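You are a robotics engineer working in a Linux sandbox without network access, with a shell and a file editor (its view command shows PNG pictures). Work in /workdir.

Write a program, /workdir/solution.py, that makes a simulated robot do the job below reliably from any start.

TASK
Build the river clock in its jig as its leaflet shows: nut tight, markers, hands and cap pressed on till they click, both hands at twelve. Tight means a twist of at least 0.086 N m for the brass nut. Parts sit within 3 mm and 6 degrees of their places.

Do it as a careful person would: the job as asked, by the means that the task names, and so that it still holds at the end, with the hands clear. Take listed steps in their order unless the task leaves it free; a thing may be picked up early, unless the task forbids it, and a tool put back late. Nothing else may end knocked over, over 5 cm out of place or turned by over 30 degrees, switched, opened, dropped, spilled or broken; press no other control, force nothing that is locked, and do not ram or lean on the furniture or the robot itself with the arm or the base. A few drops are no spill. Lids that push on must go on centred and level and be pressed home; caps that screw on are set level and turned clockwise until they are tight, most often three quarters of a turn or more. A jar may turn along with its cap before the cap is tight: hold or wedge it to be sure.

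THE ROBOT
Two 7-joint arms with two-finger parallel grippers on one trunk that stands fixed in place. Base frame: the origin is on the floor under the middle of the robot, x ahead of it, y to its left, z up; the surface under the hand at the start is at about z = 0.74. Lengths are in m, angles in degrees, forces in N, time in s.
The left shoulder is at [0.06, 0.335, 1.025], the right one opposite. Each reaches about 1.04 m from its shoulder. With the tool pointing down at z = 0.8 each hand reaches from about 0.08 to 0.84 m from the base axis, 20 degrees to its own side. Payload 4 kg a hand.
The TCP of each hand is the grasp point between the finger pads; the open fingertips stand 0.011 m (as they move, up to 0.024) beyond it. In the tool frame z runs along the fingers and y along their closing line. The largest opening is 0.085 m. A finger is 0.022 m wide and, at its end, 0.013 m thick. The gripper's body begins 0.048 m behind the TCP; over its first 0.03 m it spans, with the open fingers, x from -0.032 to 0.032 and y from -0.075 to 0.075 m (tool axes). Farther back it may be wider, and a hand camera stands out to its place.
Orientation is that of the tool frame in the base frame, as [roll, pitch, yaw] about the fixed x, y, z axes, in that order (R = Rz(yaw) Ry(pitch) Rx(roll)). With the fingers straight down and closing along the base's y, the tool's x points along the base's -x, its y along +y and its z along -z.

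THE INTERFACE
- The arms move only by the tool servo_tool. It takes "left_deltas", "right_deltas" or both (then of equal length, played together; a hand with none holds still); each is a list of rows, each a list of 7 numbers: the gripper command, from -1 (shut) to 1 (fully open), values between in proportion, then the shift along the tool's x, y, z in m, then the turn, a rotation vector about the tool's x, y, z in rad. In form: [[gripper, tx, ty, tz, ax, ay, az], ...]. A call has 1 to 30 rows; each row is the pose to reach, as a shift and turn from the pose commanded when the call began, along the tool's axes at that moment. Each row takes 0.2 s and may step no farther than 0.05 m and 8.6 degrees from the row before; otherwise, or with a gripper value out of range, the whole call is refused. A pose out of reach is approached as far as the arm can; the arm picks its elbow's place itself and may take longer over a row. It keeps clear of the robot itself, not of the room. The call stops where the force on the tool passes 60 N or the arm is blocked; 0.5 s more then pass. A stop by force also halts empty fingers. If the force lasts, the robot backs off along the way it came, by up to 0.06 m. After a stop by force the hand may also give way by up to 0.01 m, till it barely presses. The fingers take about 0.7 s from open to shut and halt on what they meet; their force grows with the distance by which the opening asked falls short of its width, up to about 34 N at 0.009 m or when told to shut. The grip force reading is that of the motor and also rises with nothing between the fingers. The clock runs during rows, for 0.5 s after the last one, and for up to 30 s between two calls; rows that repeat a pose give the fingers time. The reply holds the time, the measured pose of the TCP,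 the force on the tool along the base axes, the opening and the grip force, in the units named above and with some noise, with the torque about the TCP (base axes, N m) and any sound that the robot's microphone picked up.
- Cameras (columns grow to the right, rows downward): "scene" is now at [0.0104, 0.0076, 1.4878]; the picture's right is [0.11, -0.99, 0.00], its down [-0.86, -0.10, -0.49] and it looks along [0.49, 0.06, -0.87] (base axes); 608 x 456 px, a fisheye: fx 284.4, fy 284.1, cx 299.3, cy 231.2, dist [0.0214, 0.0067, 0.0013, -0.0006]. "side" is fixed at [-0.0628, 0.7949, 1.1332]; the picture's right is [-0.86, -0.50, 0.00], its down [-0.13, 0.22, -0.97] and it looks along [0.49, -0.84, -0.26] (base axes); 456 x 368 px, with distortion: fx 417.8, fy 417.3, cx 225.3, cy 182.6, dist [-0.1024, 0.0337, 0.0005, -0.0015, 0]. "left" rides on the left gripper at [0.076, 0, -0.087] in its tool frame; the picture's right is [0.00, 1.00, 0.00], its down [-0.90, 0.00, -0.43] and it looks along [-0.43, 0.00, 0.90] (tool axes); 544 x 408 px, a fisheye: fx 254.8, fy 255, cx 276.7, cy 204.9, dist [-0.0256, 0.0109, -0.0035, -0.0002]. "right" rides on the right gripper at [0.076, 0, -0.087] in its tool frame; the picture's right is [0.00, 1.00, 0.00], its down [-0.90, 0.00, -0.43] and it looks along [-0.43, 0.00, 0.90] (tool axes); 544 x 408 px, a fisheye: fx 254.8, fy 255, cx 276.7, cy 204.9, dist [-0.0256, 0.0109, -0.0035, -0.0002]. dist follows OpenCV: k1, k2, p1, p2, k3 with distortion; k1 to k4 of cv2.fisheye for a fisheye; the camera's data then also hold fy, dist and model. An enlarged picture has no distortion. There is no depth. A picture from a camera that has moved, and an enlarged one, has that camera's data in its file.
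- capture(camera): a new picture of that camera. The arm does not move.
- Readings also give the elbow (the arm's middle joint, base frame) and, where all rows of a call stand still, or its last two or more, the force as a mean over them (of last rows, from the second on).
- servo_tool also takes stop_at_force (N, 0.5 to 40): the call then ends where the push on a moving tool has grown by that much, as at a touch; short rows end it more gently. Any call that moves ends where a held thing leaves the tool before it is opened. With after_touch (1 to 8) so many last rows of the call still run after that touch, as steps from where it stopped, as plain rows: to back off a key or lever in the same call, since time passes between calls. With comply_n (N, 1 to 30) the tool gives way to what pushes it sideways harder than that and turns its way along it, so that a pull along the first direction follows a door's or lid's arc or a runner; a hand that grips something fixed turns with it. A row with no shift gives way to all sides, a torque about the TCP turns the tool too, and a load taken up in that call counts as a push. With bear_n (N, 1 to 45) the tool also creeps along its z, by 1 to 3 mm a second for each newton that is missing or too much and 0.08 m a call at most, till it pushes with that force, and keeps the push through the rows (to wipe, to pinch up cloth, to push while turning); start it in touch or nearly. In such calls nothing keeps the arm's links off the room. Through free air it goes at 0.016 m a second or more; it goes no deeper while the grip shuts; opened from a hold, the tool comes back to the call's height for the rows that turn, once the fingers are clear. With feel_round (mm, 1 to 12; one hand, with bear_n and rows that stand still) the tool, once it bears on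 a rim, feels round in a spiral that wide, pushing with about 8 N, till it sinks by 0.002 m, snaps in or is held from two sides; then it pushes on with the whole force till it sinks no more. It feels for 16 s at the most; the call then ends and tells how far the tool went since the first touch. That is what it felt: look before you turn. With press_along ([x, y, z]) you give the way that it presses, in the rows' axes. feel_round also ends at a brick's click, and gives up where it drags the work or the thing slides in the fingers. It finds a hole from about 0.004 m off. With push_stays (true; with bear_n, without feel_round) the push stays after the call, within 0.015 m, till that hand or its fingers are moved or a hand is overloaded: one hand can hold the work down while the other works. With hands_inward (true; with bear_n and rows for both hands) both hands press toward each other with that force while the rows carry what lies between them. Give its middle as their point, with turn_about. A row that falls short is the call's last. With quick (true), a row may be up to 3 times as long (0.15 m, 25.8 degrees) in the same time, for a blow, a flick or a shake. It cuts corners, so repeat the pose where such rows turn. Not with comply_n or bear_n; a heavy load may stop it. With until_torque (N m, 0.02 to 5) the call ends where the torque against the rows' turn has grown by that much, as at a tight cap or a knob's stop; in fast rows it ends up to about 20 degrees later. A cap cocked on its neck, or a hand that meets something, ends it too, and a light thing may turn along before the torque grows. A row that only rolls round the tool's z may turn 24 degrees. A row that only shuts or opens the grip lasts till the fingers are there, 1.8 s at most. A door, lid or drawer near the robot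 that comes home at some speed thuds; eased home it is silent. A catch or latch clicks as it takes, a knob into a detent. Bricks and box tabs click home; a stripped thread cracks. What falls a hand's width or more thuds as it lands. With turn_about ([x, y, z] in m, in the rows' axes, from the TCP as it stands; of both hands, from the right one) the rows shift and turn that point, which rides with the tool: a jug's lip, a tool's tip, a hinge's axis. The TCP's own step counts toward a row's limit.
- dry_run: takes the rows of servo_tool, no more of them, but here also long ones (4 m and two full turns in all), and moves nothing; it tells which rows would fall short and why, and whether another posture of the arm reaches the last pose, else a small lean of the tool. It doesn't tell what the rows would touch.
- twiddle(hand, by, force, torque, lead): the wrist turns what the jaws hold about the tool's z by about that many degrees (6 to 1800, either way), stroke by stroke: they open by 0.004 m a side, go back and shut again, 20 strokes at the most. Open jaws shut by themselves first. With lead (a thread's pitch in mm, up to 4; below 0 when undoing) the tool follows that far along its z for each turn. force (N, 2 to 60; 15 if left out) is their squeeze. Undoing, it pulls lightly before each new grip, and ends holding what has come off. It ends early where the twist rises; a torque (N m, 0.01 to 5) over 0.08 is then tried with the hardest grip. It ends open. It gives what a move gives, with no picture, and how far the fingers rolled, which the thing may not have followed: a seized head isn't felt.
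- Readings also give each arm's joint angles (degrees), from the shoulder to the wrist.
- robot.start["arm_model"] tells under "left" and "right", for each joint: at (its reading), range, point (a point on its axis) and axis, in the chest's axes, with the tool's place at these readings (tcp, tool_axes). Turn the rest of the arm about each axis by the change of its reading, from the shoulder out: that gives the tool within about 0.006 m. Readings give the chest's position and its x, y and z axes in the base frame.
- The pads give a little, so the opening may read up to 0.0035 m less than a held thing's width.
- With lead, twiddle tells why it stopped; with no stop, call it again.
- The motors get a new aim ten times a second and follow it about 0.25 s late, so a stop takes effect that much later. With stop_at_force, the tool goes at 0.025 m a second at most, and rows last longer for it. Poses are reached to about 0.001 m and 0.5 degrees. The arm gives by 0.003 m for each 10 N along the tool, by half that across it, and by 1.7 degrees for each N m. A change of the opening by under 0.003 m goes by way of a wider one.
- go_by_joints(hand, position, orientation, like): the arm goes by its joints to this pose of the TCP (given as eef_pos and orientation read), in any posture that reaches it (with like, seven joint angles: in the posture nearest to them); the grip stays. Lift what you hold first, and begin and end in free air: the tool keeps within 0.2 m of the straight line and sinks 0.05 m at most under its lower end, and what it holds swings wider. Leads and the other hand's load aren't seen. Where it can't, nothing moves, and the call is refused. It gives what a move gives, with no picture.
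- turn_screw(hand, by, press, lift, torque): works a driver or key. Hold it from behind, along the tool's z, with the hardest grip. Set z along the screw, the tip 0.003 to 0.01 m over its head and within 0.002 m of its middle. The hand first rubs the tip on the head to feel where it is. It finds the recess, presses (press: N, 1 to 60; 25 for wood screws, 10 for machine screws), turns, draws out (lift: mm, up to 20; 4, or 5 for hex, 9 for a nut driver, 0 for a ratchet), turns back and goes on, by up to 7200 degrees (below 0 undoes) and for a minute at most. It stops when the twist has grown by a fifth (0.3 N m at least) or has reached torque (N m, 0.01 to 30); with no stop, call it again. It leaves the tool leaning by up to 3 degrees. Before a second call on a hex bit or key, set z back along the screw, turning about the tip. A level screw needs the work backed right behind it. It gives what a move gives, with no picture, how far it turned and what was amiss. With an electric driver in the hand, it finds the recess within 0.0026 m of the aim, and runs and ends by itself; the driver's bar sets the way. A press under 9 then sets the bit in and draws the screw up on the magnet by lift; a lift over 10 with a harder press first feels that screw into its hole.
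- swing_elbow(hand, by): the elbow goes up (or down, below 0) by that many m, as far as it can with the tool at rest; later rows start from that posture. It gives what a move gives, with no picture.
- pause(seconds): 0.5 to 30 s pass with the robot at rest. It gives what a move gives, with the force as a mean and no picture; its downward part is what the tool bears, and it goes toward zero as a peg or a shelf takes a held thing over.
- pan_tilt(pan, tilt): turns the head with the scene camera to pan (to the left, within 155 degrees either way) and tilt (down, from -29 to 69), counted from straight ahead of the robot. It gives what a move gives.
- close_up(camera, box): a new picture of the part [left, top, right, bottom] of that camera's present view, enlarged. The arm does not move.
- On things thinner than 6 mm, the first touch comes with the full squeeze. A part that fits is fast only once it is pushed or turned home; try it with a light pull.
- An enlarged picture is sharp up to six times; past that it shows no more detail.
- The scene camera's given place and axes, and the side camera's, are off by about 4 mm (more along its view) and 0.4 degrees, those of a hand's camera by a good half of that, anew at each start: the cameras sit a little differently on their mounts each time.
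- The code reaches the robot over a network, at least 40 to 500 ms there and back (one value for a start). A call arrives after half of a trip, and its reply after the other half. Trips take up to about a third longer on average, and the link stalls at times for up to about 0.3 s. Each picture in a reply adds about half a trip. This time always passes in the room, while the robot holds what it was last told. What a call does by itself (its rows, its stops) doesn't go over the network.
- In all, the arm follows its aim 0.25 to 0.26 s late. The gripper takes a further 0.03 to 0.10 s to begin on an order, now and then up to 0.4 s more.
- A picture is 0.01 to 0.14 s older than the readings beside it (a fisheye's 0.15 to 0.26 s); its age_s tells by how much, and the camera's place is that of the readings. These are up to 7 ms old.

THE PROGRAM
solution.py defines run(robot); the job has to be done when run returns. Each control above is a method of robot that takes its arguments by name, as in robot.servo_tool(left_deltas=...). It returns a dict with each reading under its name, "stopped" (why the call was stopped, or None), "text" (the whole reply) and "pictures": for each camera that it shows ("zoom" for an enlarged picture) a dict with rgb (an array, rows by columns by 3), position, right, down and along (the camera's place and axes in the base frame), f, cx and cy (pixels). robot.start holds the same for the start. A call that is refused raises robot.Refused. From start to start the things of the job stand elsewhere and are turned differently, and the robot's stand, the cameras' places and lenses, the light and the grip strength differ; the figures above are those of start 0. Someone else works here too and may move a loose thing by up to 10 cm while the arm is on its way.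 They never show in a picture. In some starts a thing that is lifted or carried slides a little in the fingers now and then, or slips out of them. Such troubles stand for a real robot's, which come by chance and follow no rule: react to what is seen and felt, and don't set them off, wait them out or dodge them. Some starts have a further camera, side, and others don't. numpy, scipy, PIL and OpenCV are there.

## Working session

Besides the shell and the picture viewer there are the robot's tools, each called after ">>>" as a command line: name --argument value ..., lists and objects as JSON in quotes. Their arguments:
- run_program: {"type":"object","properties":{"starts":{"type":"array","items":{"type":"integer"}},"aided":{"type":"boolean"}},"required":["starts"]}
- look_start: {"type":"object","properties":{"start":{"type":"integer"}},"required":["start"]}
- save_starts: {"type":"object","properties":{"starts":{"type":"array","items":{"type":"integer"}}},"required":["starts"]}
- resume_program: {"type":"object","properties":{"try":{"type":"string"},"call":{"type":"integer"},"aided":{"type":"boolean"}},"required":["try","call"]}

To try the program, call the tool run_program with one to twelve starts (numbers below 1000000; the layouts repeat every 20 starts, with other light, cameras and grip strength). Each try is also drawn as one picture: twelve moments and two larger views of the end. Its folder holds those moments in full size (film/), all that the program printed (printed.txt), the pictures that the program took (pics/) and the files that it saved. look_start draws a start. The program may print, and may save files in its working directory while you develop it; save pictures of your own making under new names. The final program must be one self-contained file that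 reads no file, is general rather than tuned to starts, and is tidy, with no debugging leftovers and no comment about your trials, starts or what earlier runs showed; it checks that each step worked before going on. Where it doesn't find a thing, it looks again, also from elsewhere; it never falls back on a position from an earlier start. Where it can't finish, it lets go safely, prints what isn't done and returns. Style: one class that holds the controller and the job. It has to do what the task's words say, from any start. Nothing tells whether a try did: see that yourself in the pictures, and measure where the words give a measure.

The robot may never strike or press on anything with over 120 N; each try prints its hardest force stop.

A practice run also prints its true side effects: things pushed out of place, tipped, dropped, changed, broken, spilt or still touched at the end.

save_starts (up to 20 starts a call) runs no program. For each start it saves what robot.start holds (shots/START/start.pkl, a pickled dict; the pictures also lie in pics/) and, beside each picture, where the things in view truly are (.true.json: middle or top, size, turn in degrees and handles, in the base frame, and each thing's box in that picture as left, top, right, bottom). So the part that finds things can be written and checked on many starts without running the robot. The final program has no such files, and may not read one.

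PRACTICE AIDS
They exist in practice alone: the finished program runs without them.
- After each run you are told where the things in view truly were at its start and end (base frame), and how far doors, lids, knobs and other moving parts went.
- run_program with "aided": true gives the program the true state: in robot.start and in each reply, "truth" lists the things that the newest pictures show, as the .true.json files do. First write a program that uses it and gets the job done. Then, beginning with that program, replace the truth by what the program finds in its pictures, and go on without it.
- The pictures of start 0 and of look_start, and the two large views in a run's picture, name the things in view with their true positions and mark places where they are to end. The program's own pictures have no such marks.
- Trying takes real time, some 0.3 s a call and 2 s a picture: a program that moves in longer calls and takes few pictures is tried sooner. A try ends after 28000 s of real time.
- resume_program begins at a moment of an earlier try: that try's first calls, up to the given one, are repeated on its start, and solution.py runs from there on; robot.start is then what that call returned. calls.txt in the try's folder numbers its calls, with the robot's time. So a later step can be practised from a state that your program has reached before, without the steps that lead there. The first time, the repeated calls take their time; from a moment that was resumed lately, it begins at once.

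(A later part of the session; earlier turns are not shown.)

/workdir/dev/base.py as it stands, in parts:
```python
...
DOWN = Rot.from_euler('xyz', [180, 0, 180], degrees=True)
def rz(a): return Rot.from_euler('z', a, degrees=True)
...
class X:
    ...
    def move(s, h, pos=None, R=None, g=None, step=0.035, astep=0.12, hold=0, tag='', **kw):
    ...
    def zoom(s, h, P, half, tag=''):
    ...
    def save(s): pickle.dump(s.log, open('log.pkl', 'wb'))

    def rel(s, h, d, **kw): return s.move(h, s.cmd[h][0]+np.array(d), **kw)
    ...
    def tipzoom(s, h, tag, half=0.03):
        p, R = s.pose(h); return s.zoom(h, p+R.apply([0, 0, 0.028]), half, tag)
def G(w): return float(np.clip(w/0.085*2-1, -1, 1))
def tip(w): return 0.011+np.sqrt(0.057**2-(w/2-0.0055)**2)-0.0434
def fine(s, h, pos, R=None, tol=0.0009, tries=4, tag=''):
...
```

View /tmp/m.png

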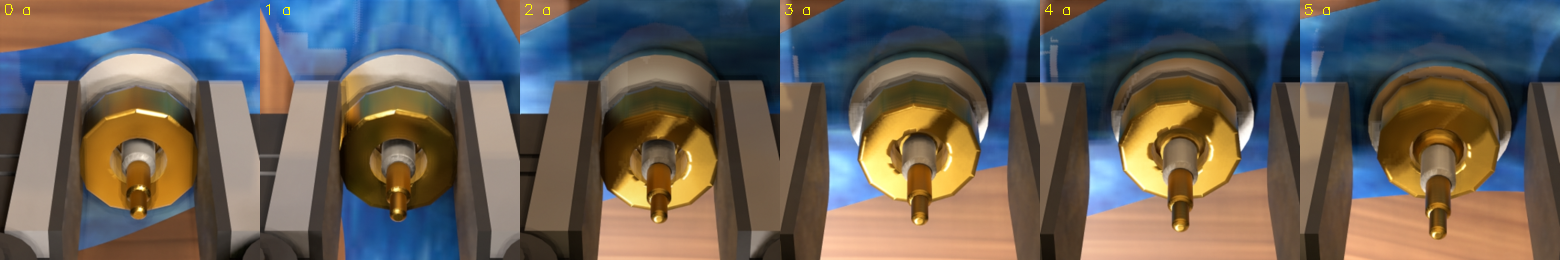

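```bash
cd /workdir && ls && ls dev runs && cat dev/base.py && cat dev/e10.py && cat dev/mont.py dev/meas.py
```

```text
dev
pics
runs
shots
solution.py
start0
dev:
an3.py
an5.py
arm_model.pkl
ba0.py
base.py
e1.py
e10.py
e2.py
e3.py
e4.py
e5.py
e6.py
e7.py
e8.py
e9.py
kin.py
meas.py
mont.py

runs:
002_start0
003_start0
004_start0
005_start0
006_start0
007_start0
008_start0
009_start0
010_start0
011_start0
012_start0
013_start0
014_start0
import numpy as np, pickle
from scipy.spatial.transform import Rotation as Rot

DOWN = Rot.from_euler('xyz', [180, 0, 180], degrees=True)
def rz(a): return Rot.from_euler('z', a, degrees=True)
def ry(a): return Rot.from_euler('y', a, degrees=True)
def rx(a): return Rot.from_euler('x', a, degrees=True)

def proj(p, X):
    d = np.asarray(X, float) - p['position']
    x, y, z = d @ p['right'], d @ p['down'], d @ p['along']
    if p.get('model') == 'fisheye':
        r = np.hypot(x, y) + 1e-12; th = np.arctan2(r, z); k = p['dist']
        td = th * (1 + k[0]*th**2 + k[1]*th**4 + k[2]*th**6 + k[3]*th**8)
        return np.stack([p['cx'] + p['f']*td*x/r, p['cy'] + p['fy']*td*y/r], -1)
    return np.stack([p['cx'] + p['f']*x/z, p['cy'] + p['f']*y/z], -1)

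class X:
    def __init__(s, robot):
        s.r = robot; s.st = dict(robot.start); s.cmd = {}; s.g = {}
        if 'left_eef_pos' not in s.st: print(robot.start.get('text')); s.st.update(robot.pause(seconds=0.5))
        s.cams = dict(robot.start.get('pictures', {}))
        for h in ('left', 'right'): s.cams[h] = dict(f=254.8, fy=255., cx=276.7, cy=204.9, dist=np.array([-0.0256, 0.0109, -0.0035, -0.0002]), model='fisheye', rgb=np.zeros((408, 544, 3)))
        for h in ('left', 'right'):
            s.sync(h); s.g[h] = 1.0 if s.st[h+'_opening'] > 0.08 else -1.0
        s.log = []; s.q = False
    def pose(s, h):
        return np.array(s.st[h+'_eef_pos']), Rot.from_euler('xyz', s.st[h+'_orientation'], degrees=True)
    def sync(s, h): s.cmd[h] = s.pose(h)
    def brief(s, h, r, tag=''):
        extra = [l for l in r['text'].split('\n') if not l.startswith(('t:', 'left_', 'right_', 'chest', 'head', 'left joints', 'right joints'))]
        print(tag, 't', r.get('t'), s.st[h+'_eef_pos'], s.st[h+'_orientation'], 'F', s.st[h+'_ft_force'], 'M', s.st[h+'_moment'], 'op', s.st[h+'_opening'], s.st[h+'_grasp_force'], *(['q', s.st[h+'_joint angles']] if s.q else []), [e[:400] for e in extra])
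    def call(s, h, name, tag='', **kw):
        r = getattr(s.r, name)(**kw); s.st.update({k: v for k, v in r.items() if k != 'pictures'}); s.brief(h, r, tag or name); return r
    def move(s, h, pos=None, R=None, g=None, step=0.035, astep=0.12, hold=0, tag='', **kw):
        p0, R0 = s.cmd[h]
        pos = p0 if pos is None else np.array(pos, float); R = R0 if R is None else R
        if g is not None: s.g[h] = g
        d = R0.inv().apply(pos-p0); rv = (R0.inv()*R).as_rotvec()
        n = int(max(np.linalg.norm(d)/step, np.linalg.norm(rv)/astep))+1
        if n + hold > 30:
            s.move(h, (p0+pos)/2, R0*Rot.from_rotvec(rv/2), None, step, astep, 0, tag, **kw)
            return s.move(h, pos, R, None, step, astep, hold, tag, **kw)
        rows = [[s.g[h], *(d*(i+1)/n), *(rv*(i+1)/n)] for i in range(n)]
        rows += [rows[-1]]*hold
        r = s.call(h, 'servo_tool', tag or 'move', **{h+'_deltas': [list(map(float, x)) for x in rows]}, **kw)
        s.cmd[h] = (pos, R)
        if r['stopped'] and "row's line" in r['stopped'] and np.linalg.norm(pos-p0) > 1e-4:
            u = (pos-p0)/np.linalg.norm(pos-p0); s.cmd[h] = (p0+u*((s.pose(h)[0]-p0)@u), R)
        elif r['stopped'] or 'out of reach' in r['text'] or 'bear_n' in kw or 'comply_n' in kw: s.sync(h)
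        return r
    def cam_now(s, h):
        p, R = s.pose(h); c = dict(s.cams[h])
        c['position'] = p + R.apply([0.076, 0, -0.087])
        c['right'], c['down'], c['along'] = R.apply([[0, 1, 0], [-0.9026, 0, -0.4305], [-0.4305, 0, 0.9026]])
        return c
    def zoom(s, h, P, half, tag=''):
        c = s.cam_now(h) if h in ('left', 'right') else s.cams[h]
        u, v = proj(c, P); w = max(half/np.linalg.norm(np.array(P)-c['position'])*c['f'], 30)
        H, W = c['rgb'].shape[:2]
        box = [int(max(0, u-w)), int(max(0, v-w)), int(min(W, u+w)), int(min(H, v+w))]
        r = s.r.close_up(camera=h, box=box); p = r['pictures']['zoom']
        pass
        s.log.append((tag, p, {k: v for k, v in s.st.items() if k not in ('truth', 'text', 'pictures')}))
        return p
    def cap(s, h, tag=''):
        r = s.r.capture(camera=h); p = r['pictures'][h]
        s.log.append((tag, p, {k: v for k, v in s.st.items() if k not in ('truth', 'text', 'pictures')}))
        return p
    def look(s, h, P, dist, yaw, tilt, tag='', **kw):
        """camera at dist from P, optical axis through P; tilt = angle of the view from the vertical"""
        R = rz(yaw)*DOWN*ry(-(tilt-25.5))
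        al = R.apply([-0.4305, 0, 0.9026])
        s.move(h, np.array(P) - al*dist - R.apply([0.076, 0, -0.087]), R, hold=3, tag=tag, **kw)
    def save(s): pickle.dump(s.log, open('log.pkl', 'wb'))

    def rel(s, h, d, **kw): return s.move(h, s.cmd[h][0]+np.array(d), **kw)
    def scene(s, P, half, tag):
        if 'scene' not in s.cams: s.cams['scene'] = s.r.capture(camera='scene')['pictures']['scene']
        return s.zoom('scene', P, half, tag)
    def tipzoom(s, h, tag, half=0.03):
        p, R = s.pose(h); return s.zoom(h, p+R.apply([0, 0, 0.028]), half, tag)
def G(w): return float(np.clip(w/0.085*2-1, -1, 1))
def tip(w): return 0.011+np.sqrt(0.057**2-(w/2-0.0055)**2)-0.0434
def fine(s, h, pos, R=None, tol=0.0009, tries=4, tag=''):
    pos=np.array(pos,float); b=s.brief; s.brief=lambda *a:None
    d=pos-s.cmd[h][0]; n=np.linalg.norm(d)
    if n>0.012 or R is not None: s.move(h,pos-d/max(n,1e-9)*min(n,0.008),R)
    r=s.move(h,pos,step=0.003)
    for i in range(tries):
        e=pos-s.pose(h)[0]
        if np.abs(e).max()<tol: break
        r=s.rel(h,e*0.8,step=0.001)
    s.brief=b; s.brief(h,r,f'fine{i} {tag}')
X.fine=fine
def side(az, tilt=0):
    u=np.array([np.cos(np.radians(az)),np.sin(np.radians(az)),0]); z=-u; y=np.array([0,0,-1.])
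    return u, Rot.from_matrix(np.array([np.cross(y,z),y,z]).T)*rx(-tilt)
def far(az, tilt=0):
    u,R=side(az,tilt); return u,R*rz(180)
def run(robot):
    x = X(robot); J=np.array([0.4648,0.0711]); x.g['left']=G(0.028); x.q=True
    h='right'
    x.move(h,hold=2,bear_n=6,feel_round=3,tag='feel'); x.tipzoom(h,'a',0.02)
    x.call(h,'pause',seconds=0.5)
    for i in range(2):
        x.move(h,R=x.cmd[h][1]*rz(90),astep=0.3,bear_n=4,until_torque=0.1,tag='turn'); x.tipzoom(h,'a',0.02)
    for i in range(3):
        x.call(h,'twiddle',hand=h,by=720,force=15,torque=0.12,lead=1.0); x.sync(h); x.tipzoom(h,'a',0.02)
    x.save()
import sys, pickle, numpy as np, cv2
def montage(ims, out, cols=3, size=None, labels=None):
    ims=[np.ascontiguousarray(i) for i in ims]
    if size: ims=[cv2.resize(i,(size,int(size*i.shape[0]/i.shape[1])),interpolation=cv2.INTER_AREA) for i in ims]
    H=max(i.shape[0] for i in ims); W=max(i.shape[1] for i in ims)
    rows=(len(ims)+cols-1)//cols
    M=np.zeros((rows*H,cols*W,3),np.uint8)
    for k,i in enumerate(ims):
        y,x=k//cols*H,k%cols*W
        M[y:y+i.shape[0],x:x+i.shape[1]]=i if i.ndim==3 else i[...,None]
        if labels: cv2.putText(M,str(labels[k]),(x+3,y+14),0,0.5,(255,255,0),1)
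    cv2.imwrite(out,M[...,::-1])
if __name__=='__main__':
    log=pickle.load(open(sys.argv[1],'rb'))
    sel=[(i,t,p) for i,(t,p,_) in enumerate(log) if any(t.startswith(s) for s in sys.argv[2].split(','))]
    montage([p['rgb'] for _,t,p in sel],'/tmp/m.png',int(sys.argv[3]) if len(sys.argv)>3 else 3,int(sys.argv[4]) if len(sys.argv)>4 else None,[f'{i} {t}' for i,t,p in sel])
import pickle, numpy as np, sys, cv2
sys.path.insert(0,'dev')
from base import *
from mont import montage
from scipy.optimize import least_squares
log=pickle.load(open('runs/004_start0/log.pkl','rb'))
def corr(p,c):
    A=np.array([p['right'],p['down'],p['along']]).T
    q=dict(p); q['position']=p['position']+A@c[:3]
    q['right'],q['down'],q['along']=(A@Rot.from_rotvec(c[3:6]).as_matrix()).T
    return q
def ray(p,uv):
    d=p['along']+p['right']*(uv[0]-p['cx'])/p['f']+p['down']*(uv[1]-p['cy'])/p['f']; return d/np.linalg.norm(d)
def onz(p,uv,z):
    d=ray(p,uv); return p['position']+d*(z-p['position'][2])/d[2]
def tri(L):
    A=np.zeros((3,3)); b=np.zeros(3)
    for p,uv in L:
        d=ray(p,uv); M=np.eye(3)-np.outer(d,d); A+=M; b+=M@p['position']
    return np.linalg.solve(A,b)
if __name__=='__main__':
    # dial
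    p=log[29][1]
    H=[(1359,812),(1300,946),(1376,957),(1448,930),(1498,871),(1512,794),(1485,719),(1422,667),(1340,655),(1264,686),(1215,751),(1206,829),(1238,900)]
    P=np.array([onz(p,(u-1088,v-544),0.808) for u,v in H]); print(P[0])
    d=P[1:]-P[0]; print(np.round(np.hypot(d[:,0],d[:,1])*1e3,1), np.round(np.degrees(np.arctan2(d[:,1],d[:,0])),1))
    for uv in [(1338,584),(1538,672),(1139,800),(1580,800),(1359,1017)]: 
        q=onz(p,(uv[0]-1088,uv[1]-544),0.808)-P[0]; print(np.round(rz(23).apply(q)*1e3,1),np.linalg.norm(q))
    print('mm/px',np.linalg.norm(onz(p,(270,270),0.808)-onz(p,(271,270),0.808))*1e3)
    # shaft
    p=log[28][1]; T=tri([(log[24][1],(256,332)),(log[26][1],(794-544,398)),(p,(1331-1088,441))]); print('tip',T)
    for z in np.arange(0.756,0.806,0.002): print(round(z,3),np.round(proj(p,[T[0],T[1],z+T[2]-0.8035])+[1088,0],0),end=';')
    print(); print(np.linalg.norm(p['position']-T)/p['f']*1e3)
    c=np.load('/tmp/c_right.npy'); c[2]+=0.002; 
    def rect(p,C,half,px=0.0001):
        g=np.arange(-half,half,px); X,Y=np.meshgrid(g,g); W=np.stack([C[0]+X,C[1]-Y,C[2]+0*X],-1); uv=proj(p,W).astype('f4')
        im=cv2.remap(p['rgb'],uv[...,0],uv[...,1],cv2.INTER_CUBIC).copy()
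        for k in range(0,len(g),50):
            cv2.line(im,(k,0),(k,8),(255,0,0)); cv2.line(im,(0,k),(8,k),(255,0,0))
        return im
    q=corr(log[11][1],c); q2=corr(log[12][1],c); q3=corr(log[21][1],c)
    montage([rect(q,[.561,-.071,.759],.015),rect(q,[.497,-.073,.758],.015),rect(q,[.563,-.126,.763],.015),rect(q,[.499,-.128,.764],.015)],'/tmp/m.png',4)
    montage([rect(q3,[.524,-.198,.762],.03),rect(q3,[.528,-.249,.762],.03)],'/tmp/m2.png',2)
    a=cv2.imread('/tmp/m.png'); b=cv2.imread('/tmp/m2.png'); w=min(a.shape[1],b.shape[1]); cv2.imwrite('/tmp/m.png',np.vstack([a[:,:w],b[:,:w]]))
    def T3(name,*L): print(name,np.round(tri([(corr(log[i][1],c),(u%544,v%544)) for i,u,v in L]),4))
    T3('steel',(11,123,168),(14,1205,206),(17,965,711),(20,375,1201))
    T3('rubber',(11,419,157),(14,1524,200),(17,896,902))
    T3('nut',(11,420,414),(14,1498,384),(17,671,921),(20,133,1502))
    T3('cap',(11,138,424),(14,1248,388),(17,686,739),(20,125,1210))
    T3('hourhub',(12,746,160),(15,199,775),(18,1483,790),(21,943,1287))
    T3('minhub',(12,761,369),(15,226,882),(18,1247,796),(21,713,1296))
    T3('hourtip',(12,922,148),(15,389,757),(18,1519,884),(21,956,1451))
    T3('mintip',(12,988,352),(15,451,865),(18,1333,921),(21,738,1519))
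    T3('traycorner',(12,638,482),(15,117,898))
    T3('rail end',(12,882,40),(15,346,680),(21,1063,1412))
```

```bash
cd /workdir && tail -30 runs/014_start0/calls.txt && cat shots/0/pics/000_scene.true.json | head -150
```

```text
98 168.8 s servo_tool
99 169.9 s servo_tool
100 170.0 s close_up
101 172.1 s servo_tool
102 173.5 s servo_tool
103 174.7 s servo_tool
104 175.6 s servo_tool
105 176.8 s servo_tool
106 178.3 s servo_tool
107 178.4 s close_up
108 180.4 s servo_tool
109 181.7 s servo_tool
110 182.7 s servo_tool
111 182.8 s close_up
112 185.3 s servo_tool
113 185.4 s close_up
114 186.6 s pause
115 194.6 s servo_tool
116 194.7 s close_up
117 195.9 s pause
118 198.9 s servo_tool
119 199.0 s close_up
120 202.0 s servo_tool
121 202.1 s close_up
122 259.1 s twiddle
123 259.2 s close_up
124 316.8 s twiddle
125 316.9 s close_up
126 369.7 s twiddle
127 369.8 s close_up
{"time_s": 0.0, "things": [{"name": "clock movement", "centre": [0.383, 0.292, 0.772], "size": [0.056, 0.056, 0.064], "yaw": -68.0, "tilt": 0, "foot_top_z": [0.74, 0.804], "box": [213, 225, 233, 247]}, {"name": "river dial", "centre": [0.568, 0.297, 0.799], "size": [0.18, 0.169, 0.018], "yaw": -113.0, "tilt": 0, "foot_top_z": [0.79, 0.808], "box": [203, 156, 260, 204]}, {"name": "rubber washer", "centre": [0.561, -0.071, 0.757], "size": [0.028, 0.028, 0.003], "yaw": -88.0, "tilt": 0, "foot_top_z": [0.756, 0.759], "box": [342, 194, 351, 201]}, {"name": "steel washer", "centre": [0.497, -0.073, 0.757], "size": [0.023, 0.023, 0.002], "yaw": -88.0, "tilt": 0, "foot_top_z": [0.756, 0.758]}, {"name": "brass hour marker", "centre": [0.352, -0.143, 0.755], "size": [0.016, 0.016, 0.017], "yaw": -88.0, "tilt": 0, "foot_top_z": [0.746, 0.763]}, {"name": "maple hour marker", "centre": [0.353, -0.181, 0.755], "size":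 [0.012, 0.012, 0.017], "yaw": -88.0, "tilt": 0, "foot_top_z": [0.746, 0.763]}, {"name": "maple hour marker", "centre": [0.354, -0.219, 0.755], "size": [0.012, 0.012, 0.017], "yaw": -88.0, "tilt": 0, "foot_top_z": [0.746, 0.763]}, {"name": "brass hour marker", "centre": [0.356, -0.257, 0.755], "size": [0.016, 0.016, 0.017], "yaw": -88.0, "tilt": 0, "foot_top_z": [0.746, 0.763]}, {"name": "maple hour marker", "centre": [0.357, -0.295, 0.755], "size": [0.012, 0.012, 0.017], "yaw": -88.0, "tilt": 0, "foot_top_z": [0.746, 0.763]}, {"name": "maple hour marker", "centre": [0.358, -0.333, 0.755], "size": [0.012, 0.012, 0.017], "yaw": -88.0, "tilt": 0, "foot_top_z": [0.746, 0.763]}, {"name": "brass hour marker", "centre": [0.394, -0.141, 0.755], "size": [0.016, 0.016, 0.017], "yaw": -88.0, "tilt": 0, "foot_top_z": [0.746, 0.763]}, {"name": "maple hour marker", "centre": [0.395, -0.179, 0.755], "size": [0.012, 0.012, 0.017], "yaw": -88.0, "tilt": 0, "foot_top_z": [0.746, 0.763]}, {"name": "maple hour marker", "centre": [0.396, -0.217, 0.755], "size": [0.012, 0.012, 0.017], "yaw": -88.0, "tilt": 0, "foot_top_z": [0.746, 0.763]}, {"name": "brass hour marker", "centre": [0.397, -0.255, 0.755], "size": [0.016, 0.016, 0.017], "yaw": -88.0, "tilt": 0, "foot_top_z": [0.746, 0.763]}, {"name": "maple hour marker", "centre": [0.399, -0.293, 0.755], "size": [0.012, 0.012, 0.017], "yaw": -88.0, "tilt": 0, "foot_top_z": [0.746, 0.763]}, {"name": "maple hour marker", "centre": [0.4, -0.331, 0.755], "size": [0.012, 0.012, 0.017], "yaw": -88.0, "tilt": 0, "foot_top_z": [0.746, 0.763]}]}
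```

View /workdir/start0/pics/000_scene.png

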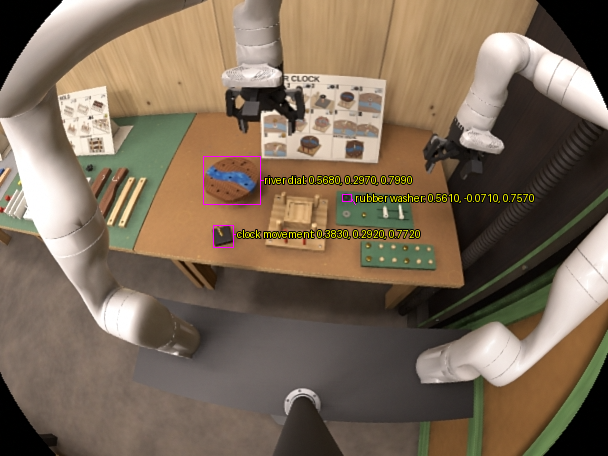

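```bash
cd /workdir && cat dev/e9.py dev/e8.py dev/e7.py; ls runs/014_start0 runs/014_start0/film runs/004_start0/pics | head -80; cat dev/kin.py
```

```text
def run(robot):
    x = X(robot); J=np.array([0.4648,0.0711]); x.g['right']=G(0.04)
    h='left'; u,R=far(105.7,0)
    x.fine(h,np.r_[J,0.868]+u*0.0885,R)
    x.rel(h,[0,0,-0.056],step=0.003,stop_at_force=4,tag='touch')
    x.move(h,hold=2,bear_n=8,feel_round=4,press_along=[0,-1,0],tag='feel'); x.scene([*J,0.83],0.11,'a')
    x.rel(h,[0,0,-0.02],step=0.003,stop_at_force=5,tag='touch')
    x.move(h,g=G(0.028)); x.move(h,x.cmd[h][0]+u*0.05,step=0.005,stop_at_force=5,tag='out'); x.rel(h,[0,0,0.13]); x.move(h,[0.42,0.35,0.97],rz(150)*DOWN)
    x.scene([*J,0.83],0.11,'a')
    h='right'; W=[0.497,-0.073]
    x.move(h,[*W,0.85],DOWN,g=G(0.036)); x.fine(h,[*W,0.7535+tip(0.023)])
    x.move(h,g=-1); x.rel(h,[0,0,0.11]); x.tipzoom(h,'a')
    x.move(h,[*J,0.89]); x.fine(h,[*J,0.853+0.003-0.0025+tip(0.023)]); x.tipzoom(h,'a')
    x.rel(h,[0,0,-0.035],step=0.003,stop_at_force=3,tag='touch'); x.tipzoom(h,'a')
    x.move(h,hold=2,bear_n=8,feel_round=3,tag='feel'); x.tipzoom(h,'a')
    x.move(h,g=G(0.034)); x.rel(h,[0,0,0.05]);  x.tipzoom(h,'a',0.05)
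    W=[0.563,-0.126]
    x.move(h,[*W,0.9],DOWN,g=G(0.03)); x.fine(h,[*W,0.757+tip(0.018)])
    x.move(h,g=-1); x.rel(h,[0,0,0.11]); x.tipzoom(h,'a')
    x.move(h,[*J,0.89]); x.fine(h,[*J,0.853+0.003+0.001+tip(0.018)]); x.tipzoom(h,'a')
    x.rel(h,[0,0,-0.03],step=0.003,stop_at_force=3,tag='touch'); x.tipzoom(h,'a')
    x.call(h,'pause',seconds=0.5)
    x.save()
def run(robot):
    x = X(robot); J=np.array([0.4648,0.0711]); x.g['right']=G(0.04); x.q=True
    h='left'; C=np.array([0.563,0.2995,0.799]); az=105-23
    x.move(h,[0.5,0.4,0.97],rz(90)*DOWN,g=G(0.032)); x.move(h,[0.55,0.43,0.97],rz(az+90)*DOWN)
    u,R=far(az,7)
    x.move(h,C+u*0.13+[0,0,0.09],R)
    x.fine(h,C+u*0.13+[0,0,0.002]); x.cap(h,'a')
    x.move(h,C+u*0.088+[0,0,0.002],step=0.004,stop_at_force=4,tag='in'); x.cap(h,'a')
    x.move(h,g=-1); x.cap(h,'a')
    x.move(h,x.cmd[h][0]+[0,0,0.014],far(az,0)[1],step=0.002,hold=2); x.cap(h,'a'); x.cap('side','a')
    x.rel(h,[0,0,0.07],step=0.01,hold=3); x.cap(h,'a'); x.cap('side','a')
    u,R=far(105,0)
    x.move(h,np.r_[J,0.88]+u*0.088,R,step=0.02,hold=3); x.cap(h,'a')
    x.scene([*J,0.87],0.12,'a'); x.scene([0.563,0.3,0.78],0.12,'a')
    print([t for t in x.st.get('truth',[]) if 'riser' in t['name'] or 'dial' in t['name']])
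    x.save()
def run(robot):
    x = X(robot); J=np.array([0.4648,0.0711]); x.g['right']=G(0.04); x.q=True
    h='left'
    u,R=side(90,0); print(R.apply([0,0,1]), side(90,10)[1].apply([0,0,1]))
    x.move(h,[0.39,0.28,0.92],R,g=G(0.032))
    for w,t in ((0.032,0),(0.018,0),(0.032,8),(0.04,12)):
        x.move(h,[0.39,0.28,0.83],side(90,t)[1],g=G(w),hold=1)
        x.rel(h,[0,0,-0.055],step=0.003,stop_at_force=3,tag=f'touch {w} {t}')
        x.cap('side','s'); 
        x.rel(h,[0,0,0.03])
    x.cap('scene','s'); x.cap('left','s')
    x.save()
runs/004_start0/pics:
000_left.json
000_left.png
000_right.json
000_right.png
000_scene.json
000_scene.png
000_side.json
000_side.png
004_right.json
004_right.png
005_zoom.json
005_zoom.png
007_right.json
007_right.png
008_zoom.json
008_zoom.png
011_right.json
011_right.png
012_zoom.json
012_zoom.png
014_right.json
014_right.png
015_zoom.json
015_zoom.png
018_right.json
018_right.png
019_zoom.json
019_zoom.png
023_right.json
023_right.png
024_zoom.json
024_zoom.png
025_zoom.json
025_zoom.png
027_right.json
027_right.png
028_zoom.json
028_zoom.png
029_zoom.json
029_zoom.png
032_right.json
032_right.png
033_zoom.json
033_zoom.png
034_zoom.json
034_zoom.png
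036_right.json
036_right.png
037_zoom.json
037_zoom.png
038_zoom.json
038_zoom.png
041_zoom.json
041_zoom.png
045_left.json
045_left.png
046_zoom.json
046_zoom.png
048_left.json
048_left.png
049_zoom.json
049_zoom.png
052_left.json
052_left.png
053_zoom.json
053_zoom.png
057_zoom.json
057_zoom.png
059_zoom.json
059_zoom.png

runs/014_start0:
calls.txt
film
film.png
log.pkl
pics
printed.txt
solution.py
import sys,pickle,json,glob; sys.path.insert(0,'dev')
from base import *
import cv2
from scipy.optimize import least_squares
AM=pickle.load(open('dev/arm_model.pkl','rb'))
def fk(h,q):
    m=AM[h]; R=np.eye(3); t=np.array([0,0,1.026]); pts=[]
    for a,p,dq in zip(m['axis'],m['point'],np.radians(np.array(q)-m['at'])):
        p=np.array(p); pts.append(R@p+t); Q=cv2.Rodrigues(np.array(a)/np.linalg.norm(a)*dq)[0]; t=t+R@(p-Q@p); R=R@Q
    return R@m['tcp']+t, R@np.array(m['tool_axes']).T, np.array(pts)
def ik(h,p,R,q0):
    lo,hi=np.array(AM[h]['range']).T; Rm=R.as_matrix()
    def res(q):
        t,Q,pts=fk(h,q); mg=np.minimum(q-lo,hi-q)
        return np.r_[(t-p)*1000,cv2.Rodrigues(Rm.T@Q)[0][:,0]*300,np.clip(25-mg,0,None)*0.03,(q-q0)*0.0005,max(0,1.2-pts[3][2])*1.0]
    s=least_squares(res,np.clip(q0,lo+1,hi-1),bounds=(lo,hi)); q=s.x
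    return q,np.linalg.norm(s.fun[:6]),np.minimum(q-lo,hi-q).min(),fk(h,q)[2]
def truth(i):
    th={}
    for f in glob.glob(f'shots/{i}/pics/*.true.json'):
        for t in json.load(open(f))['things']: th.setdefault(t['name'],t)
    return th
if __name__=='__main__':
    print(fk('left',[-81.4,109.3,-87.6,107.9,20.7,63.8,176.2])[:2])
    for i in range(20):
        p=pickle.load(open(f'shots/{i}/start.pkl','rb'))['pictures']['scene']
        g=np.arange(-.2,.2,.002); X_,Y=np.meshgrid(g,g,indexing='ij'); W=np.stack([.45+X_,.05+Y,0*X_+.80],-1); uv=proj(p,W).astype('f4')
        im=cv2.remap(p['rgb'],uv[...,0],uv[...,1],1).astype('f4'); m=((im[...,0]>2.2*im[...,1])&(im[...,0]>60)).astype('u1')
        n,l,s,c=cv2.connectedComponentsWithStats(m); k=np.argsort(-s[1:,4])[:2]+1; c=c[k]*.002-.2+[.05,.45]; c=c[np.argsort(c[:,0])][:,::-1]
        v=c[1]-c[0]; a=np.degrees(np.arctan2(-v[0],v[1])); J=c.mean(0)+rz(a).apply([.091,0,0])[:2]
        t=truth(i)['river dial']; dy=t['yaw']+90; C=np.array(t['centre'])-rz(dy).apply([.0055,0,0])
        d=C[:2]-J
        print(i,np.round(J,3),round(a),round(np.linalg.norm(v),3),'dial',np.round(C[:2],3),dy,'dist',np.linalg.norm(d).round(3),'az',round(np.degrees(np.arctan2(d[1],d[0]))-a))
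    def far(az,tilt=0):
        u,R=side(az,tilt); return u,R*rz(180)
    q0=np.array([-20,70,-30,110,-90,90,30.])
    for C,azs,tl in (([.465,.071,.817],(70,90,115),0),([.556,.268,.799],(90,120,150),7),([.416,.421,.799],(45,60,80),7),([.58,.38,.799],(65,90),7)):
        for az in azs:
            u,R=far(az,tl)
            for q00 in (q0,q0*[1,1,1,1,-1,-1,1]):
                q,e,m,pts=ik('left',np.array(C)+u*.085,R,q00); print(C,az,q.round(),round(e,1),round(m),pts[3].round(2),pts[5].round(2))
```

```bash
cd /workdir && cat > dev/e11.py <<'EOF'
def run(robot):
    x = X(robot); J=np.array([0.4648,0.0711]); x.g['left']=G(0.028); x.g['right']=G(0.0275)
    h='right'
    x.rel(h,[0,0,0.08]); x.move(h,[*J,0.95],rz(-80)*DOWN); x.move(h,[J[0]+0.03,J[1],0.93],DOWN,hold=2)
    x.zoom(h,[*J,0.826],0.1,'a')
    for W,w,a in (([.394,-.141],0.016,0),([.395,-.179],0.012,30)):
        x.move(h,[*W,0.88],DOWN,g=G(w+0.012)); x.fine(h,[*W,0.7575+tip(w)]); x.tipzoom(h,'a')
        x.move(h,g=-1); x.rel(h,[0,0,0.02],step=0.005); x.rel(h,[0,0,0.09]); x.tipzoom(h,'a')
        H=J+0.063*np.array([np.cos(np.radians(a)),-np.sin(np.radians(a))])
        x.move(h,[*H,0.89]); x.fine(h,[*H,0.826+0.0115+0.003+tip(w)]); x.tipzoom(h,'a')
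        x.rel(h,[0,0,-0.016],step=0.002,stop_at_force=3,tag='touch'); x.tipzoom(h,'a')
        x.move(h,hold=2,bear_n=15,feel_round=3,tag='feel'); x.tipzoom(h,'a')
        x.move(h,g=G(w+0.012)); x.rel(h,[0,0,0.02]); x.tipzoom(h,'a'); x.move(h,g=-1)
        x.rel(h,[0,0,-0.03],step=0.002,stop_at_force=3,tag='touch'); 
        for f in (10,20,30): x.move(h,hold=5,bear_n=f,tag=f'press{f}')
        x.rel(h,[0,0,0.05]); x.tipzoom(h,'a',0.06)
    x.save()
EOF
cat dev/base.py dev/e11.py > solution.py
```

```text
(no output)
```

>>> resume_program --try "014_start0" --call 127 --aided true

```text
start 0: the program ran to its end; ended at 468 s after 71 calls; force stops 0; side effects: none; picture: runs/015_start0/film.png
truly, at the start (base frame, m): clock movement middle [0.383, 0.292, 0.772], turned -68.0 degrees; river dial middle [0.568, 0.297, 0.799], turned -113.0 degrees; rubber washer middle [0.561, -0.071, 0.757], turned -88.0 degrees; steel washer middle [0.497, -0.073, 0.757], turned -88.0 degrees; brass hour marker middle [0.352, -0.143, 0.755], turned -88.0 degrees; maple hour marker middle [0.353, -0.181, 0.755], turned -88.0 degrees; maple hour marker middle [0.354, -0.219, 0.755], turned -88.0 degrees; brass hour marker middle [0.356, -0.257, 0.755], turned -88.0 degrees; maple hour marker middle [0.357, -0.295, 0.755], turned -88.0 degrees; maple hour marker middle [0.358, -0.333, 0.755], turned -88.0 degrees; brass hour marker middle [0.394, -0.141, 0.755], turned -88.0 degrees; maple hour marker middle [0.395, -0.179, 0.755], turned -88.0 degrees; maple hour marker middle [0.396, -0.217, 0.755], turned -88.0 degrees; brass hour marker middle [0.397, -0.255, 0.755], turned -88.0 degrees; maple hour marker middle [0.399, -0.293, 0.755], turned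 -88.0 degrees; maple hour marker middle [0.4, -0.331, 0.755], turned -88.0 degrees
truly, at the end (base frame, m): clock movement middle [0.466, 0.071, 0.821], turned -90.0 degrees; river dial middle [0.471, 0.071, 0.817], turned -89.0 degrees; steel washer middle [0.465, 0.07, 0.827], turned -84.0 degrees; brass hour marker middle [0.352, -0.142, 0.755], turned -88.0 degrees; maple hour marker middle [0.353, -0.18, 0.755], turned -88.0 degrees; maple hour marker middle [0.354, -0.218, 0.755], turned -88.0 degrees; brass hour marker middle [0.356, -0.256, 0.755], turned -88.0 degrees; maple hour marker middle [0.357, -0.294, 0.755], turned -88.0 degrees; maple hour marker middle [0.358, -0.332, 0.755], turned -88.0 degrees; brass hour marker middle [0.528, 0.072, 0.824], turned -87.0 degrees; maple hour marker middle [0.52, 0.04, 0.824], turned -84.0 degrees; maple hour marker middle [0.396, -0.217, 0.755], turned -88.0 degrees; brass hour marker middle [0.397, -0.255, 0.755], turned -88.0 degrees; maple hour marker middle [0.399, -0.293, 0.755], turned -88.0 degrees; maple hour marker middle [0.4, -0.331, 0.755], turned -88.0 degrees; brass nut middle [0.466, 0.071, 0.831], turned -98.0 degrees
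 F [-0.1, -0.1, 0.9] M [-0.02, 0.03, 0.0] op 0.0241 0.2 ['stopped in row 4 (right hand): the held thing left the tool; the commanded pose is now the measured one']
move t 431.0 [0.3947, -0.1784, 0.7783] [-180.0, -0.5, -179.9] F [-0.2, 1.1, 0.1] M [0.02, -0.01, 0.01] op 0.0118 33.4 []
move t 432.6 [0.3946, -0.1771, 0.7988] [-179.9, -0.5, -179.9] F [-0.6, 0.0, 0.4] M [0.01, -0.02, 0.05] op 0.0118 33.2 []
move t 433.8 [0.3931, -0.1782, 0.8873] [-179.9, -0.5, 180.0] F [0.4, 0.1, 0.4] M [0.01, 0.05, -0.01] op 0.0118 33.4 []
move t 436.2 [0.5171, 0.0418, 0.8878] [-179.8, -0.6, -179.9] F [0.9, -0.5, -0.7] M [0.02, -0.02, -0.02] op 0.0118 34.2 []
fine3  t 442.8 [0.5186, 0.0374, 0.8643] [-179.9, -0.6, -179.9] F [0.8, -0.6, 0.5] M [0.04, 0.01, 0.03] op 0.0118 33.9 []
touch t 445.1 [0.518, 0.0392, 0.8545] [-179.9, -0.6, -179.9] F [0.3, 0.7, -1.0] M [-0.01, -0.03, -0.03] op 0.0118 34.2 ["stopped in row 7 (right hand): the force on the tool changed by as much as was asked; the commanded pose now lies on the row's line, as far along as the tool got"]
feel t 455.7 [0.5206, 0.0407, 0.8508] [-179.1, -0.7, -179.9] F [-1.5, -1.0, 1.4] M [0.0, 0.02, -0.02] op 0.0118 33.6 ['the right tool went since the first touch: [0.0005, 0.0015, -0.002]', 'stopped in row 3 (right hand): it sank and bears again, or is held from two sides; the commanded pose is now the measured one']
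move t 456.9 [0.5207, 0.0404, 0.8503] [-179.0, -0.6, 180.0] F [1.0, -1.9, 0.0] M [-0.01, -0.01, -0.05] op 0.024 0.1 []
move t 457.7 [0.5218, 0.0405, 0.8698] [-179.1, -0.7, -179.8] F [0.6, -1.2, -0.3] M [0.04, -0.01, 0.01] op 0.0245 0.1 []
move t 458.9 [0.5216, 0.0409, 0.8702] [-179.1, -0.7, -179.9] F [0.5, -0.5, 0.3] M [0.02, 0.02, -0.03] op 0.0 25.3 []
touch t 461.1 [0.5206, 0.0421, 0.8591] [-179.1, -0.7, -179.9] F [0.4, 0.2, 1.0] M [0.0, 0.0, 0.0] op 0.0 25.1 ["stopped in row 8 (right hand): the force on the tool changed by as much as was asked; the commanded pose now lies on the row's line, as far along as the tool got"]
press10 t 462.9 [0.5201, 0.0415, 0.8555] [-179.2, -0.6, -179.9] F [-3.0, 0.0, 7.6] M [-0.07, 0.03, -0.01] op 0.0 23.8 ['heard: snap']
press20 t 464.7 [0.5199, 0.0414, 0.8552] [-179.3, -0.4, -179.7] F [-4.5, -3.5, 20.5] M [-0.12, 0.12, -0.01] op 0.0 23.8 []
press30 t 466.5 [0.52, 0.0417, 0.8549] [-179.4, -0.3, -179.8] F [-6.6, -6.6, 30.1] M [-0.19, 0.17, 0.02] op 0.0 23.8 []
move t 467.5 [0.5192, 0.042, 0.8862] [-179.1, -0.7, -179.7] F [-0.2, -0.1, -0.1] M [-0.01, -0.02, -0.02] op 0.0 24.7 []
```

```bash
cd /workdir && head -22 runs/015_start0/printed.txt | cut -c1-420; python3 dev/mont.py runs/015_start0/log.pkl a 5 320
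```

```text
7.08 times; it has an f, cx and cy of its own
move t 371.6 [0.4692, 0.0688, 0.9336] [179.7, 0.7, 14.8] F [-0.8, 0.0, 0.1] M [0.01, 0.0, 0.01] op 0.028 0.1 []
move t 374.8 [0.4658, 0.0697, 0.9512] [-180.0, -0.1, 99.9] F [0.5, 0.4, -0.7] M [-0.01, 0.02, -0.01] op 0.028 0.1 []
move t 378.2 [0.496, 0.0709, 0.9299] [179.9, -0.2, -179.8] F [-0.5, -1.0, 0.2] M [0.02, -0.03, 0.04] op 0.028 0.0 []
move t 380.5 [0.3974, -0.1409, 0.88] [179.7, 0.0, -179.8] F [-0.2, 0.6, 0.2] M [0.05, 0.0, -0.05] op 0.028 0.1 []
fine3  t 387.2 [0.3945, -0.1422, 0.7816] [179.9, -0.3, -179.9] F [0.1, -0.1, -0.4] M [0.01, -0.01, 0.01] op 0.028 0.0 []
move t 388.8 [0.3945, -0.1422, 0.7818] [179.9, -0.3, -179.9] F [-0.2, -0.2, 0.6] M [-0.03, -0.02, -0.01] op 0.0159 33.5 []
move t 390.4 [0.3932, -0.1395, 0.8038] [179.9, -0.3, -179.9] F [0.0, -0.2, -0.1] M [0.01, 0.01, -0.01] op 0.0159 34.2 []
move t 391.6 [0.393, -0.1418, 0.8951] [179.9, -0.3, -179.9] F [-0.8, -0.1, 0.0] M [0.03, 0.01, -0.03] op 0.0159 33.6 []
move t 394.0 [0.5285, 0.0662, 0.889] [180.0, -0.2, -179.9] F [0.4, -0.4, -0.7] M [0.01, 0.05, -0.01] op 0.0159 33.4 []
fine2  t 398.0 [0.5279, 0.0704, 0.865] [179.9, -0.2, -179.9] F [-1.1, -0.6, -0.8] M [0.0, 0.0, -0.02] op 0.0159 34.1 []
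touch t 399.8 [0.5288, 0.0712, 0.8584] [179.9, -0.3, -179.9] F [0.8, 1.0, -2.2] M [-0.02, -0.01, 0.0] op 0.0159 34.0 ["stopped in row 5 (right hand): the force on the tool changed by as much as was asked; the commanded pose now lies on the row's line, as far along as the tool got"]
feel t 406.3 [0.5287, 0.0708, 0.8532] [179.4, 0.5, -179.5] F [-0.7, -0.3, -0.3] M [-0.02, 0.01, -0.01] op 0.0159 33.8 ['the right tool went since the first touch: [-0.001, -0.0004, -0.0049]', 'heard: snap', 'stopped in row 3 (right hand): it sank and bears again, or is held from two sides; the commanded pose is now the measured one']
move t 407.5 [0.5287, 0.0709, 0.8532] [179.4, 0.5, -179.5] F [-0.1, -0.4, -0.3] M [-0.01, -0.02, -0.01] op 0.0283 0.1 []
move t 408.3 [0.5298, 0.0707, 0.8736] [179.4, 0.6, -179.5] F [-0.1, -0.4, -1.1] M [0.03, -0.01, -0.01] op 0.0283 0.2 []
move t 409.4 [0.5287, 0.0703, 0.8733] [179.4, 0.6, -179.5] F [0.0, 0.6, 0.4] M [-0.04, 0.01, 0.05] op 0.0 27.4 []
touch t 412.2 [0.5284, 0.0719, 0.8574] [179.4, 0.5, -179.5] F [0.2, -0.9, 1.6] M [0.01, 0.02, 0.03] op 0.0 27.9 ["stopped in row 11 (right hand): the force on the tool changed by as much as was asked; the commanded pose now lies on the row's line, as far along as the tool got"]
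press10 t 414.0 [0.5283, 0.0722, 0.8573] [179.4, 0.6, -179.5] F [-2.9, -4.0, 10.2] M [-0.1, 0.09, 0.01] op 0.0 24.3 []
press20 t 415.8 [0.5285, 0.0723, 0.8571] [179.4, 0.7, -179.4] F [-4.5, -5.2, 20.3] M [-0.19, 0.16, 0.02] op 0.0 23.9 []
press30 t 417.6 [0.5305, 0.0713, 0.856] [179.3, 1.1, -179.5] F [-3.3, -6.6, 29.4] M [-0.25, 0.27, -0.01] op 0.0 24.0 []
move t 418.6 [0.5302, 0.0696, 0.8866] [179.5, 0.6, -179.5] F [0.5, -0.6, -0.5] M [0.0, -0.02, -0.02] op 0.0 28.2 []
move t 421.2 [0.3934, -0.1784, 0.8644] [-180.0, -0.4, -179.9] F [0.9, -0.6, 0.8] M [0.0, 0.02, 0.0] op 0.0238 0.0 []
```

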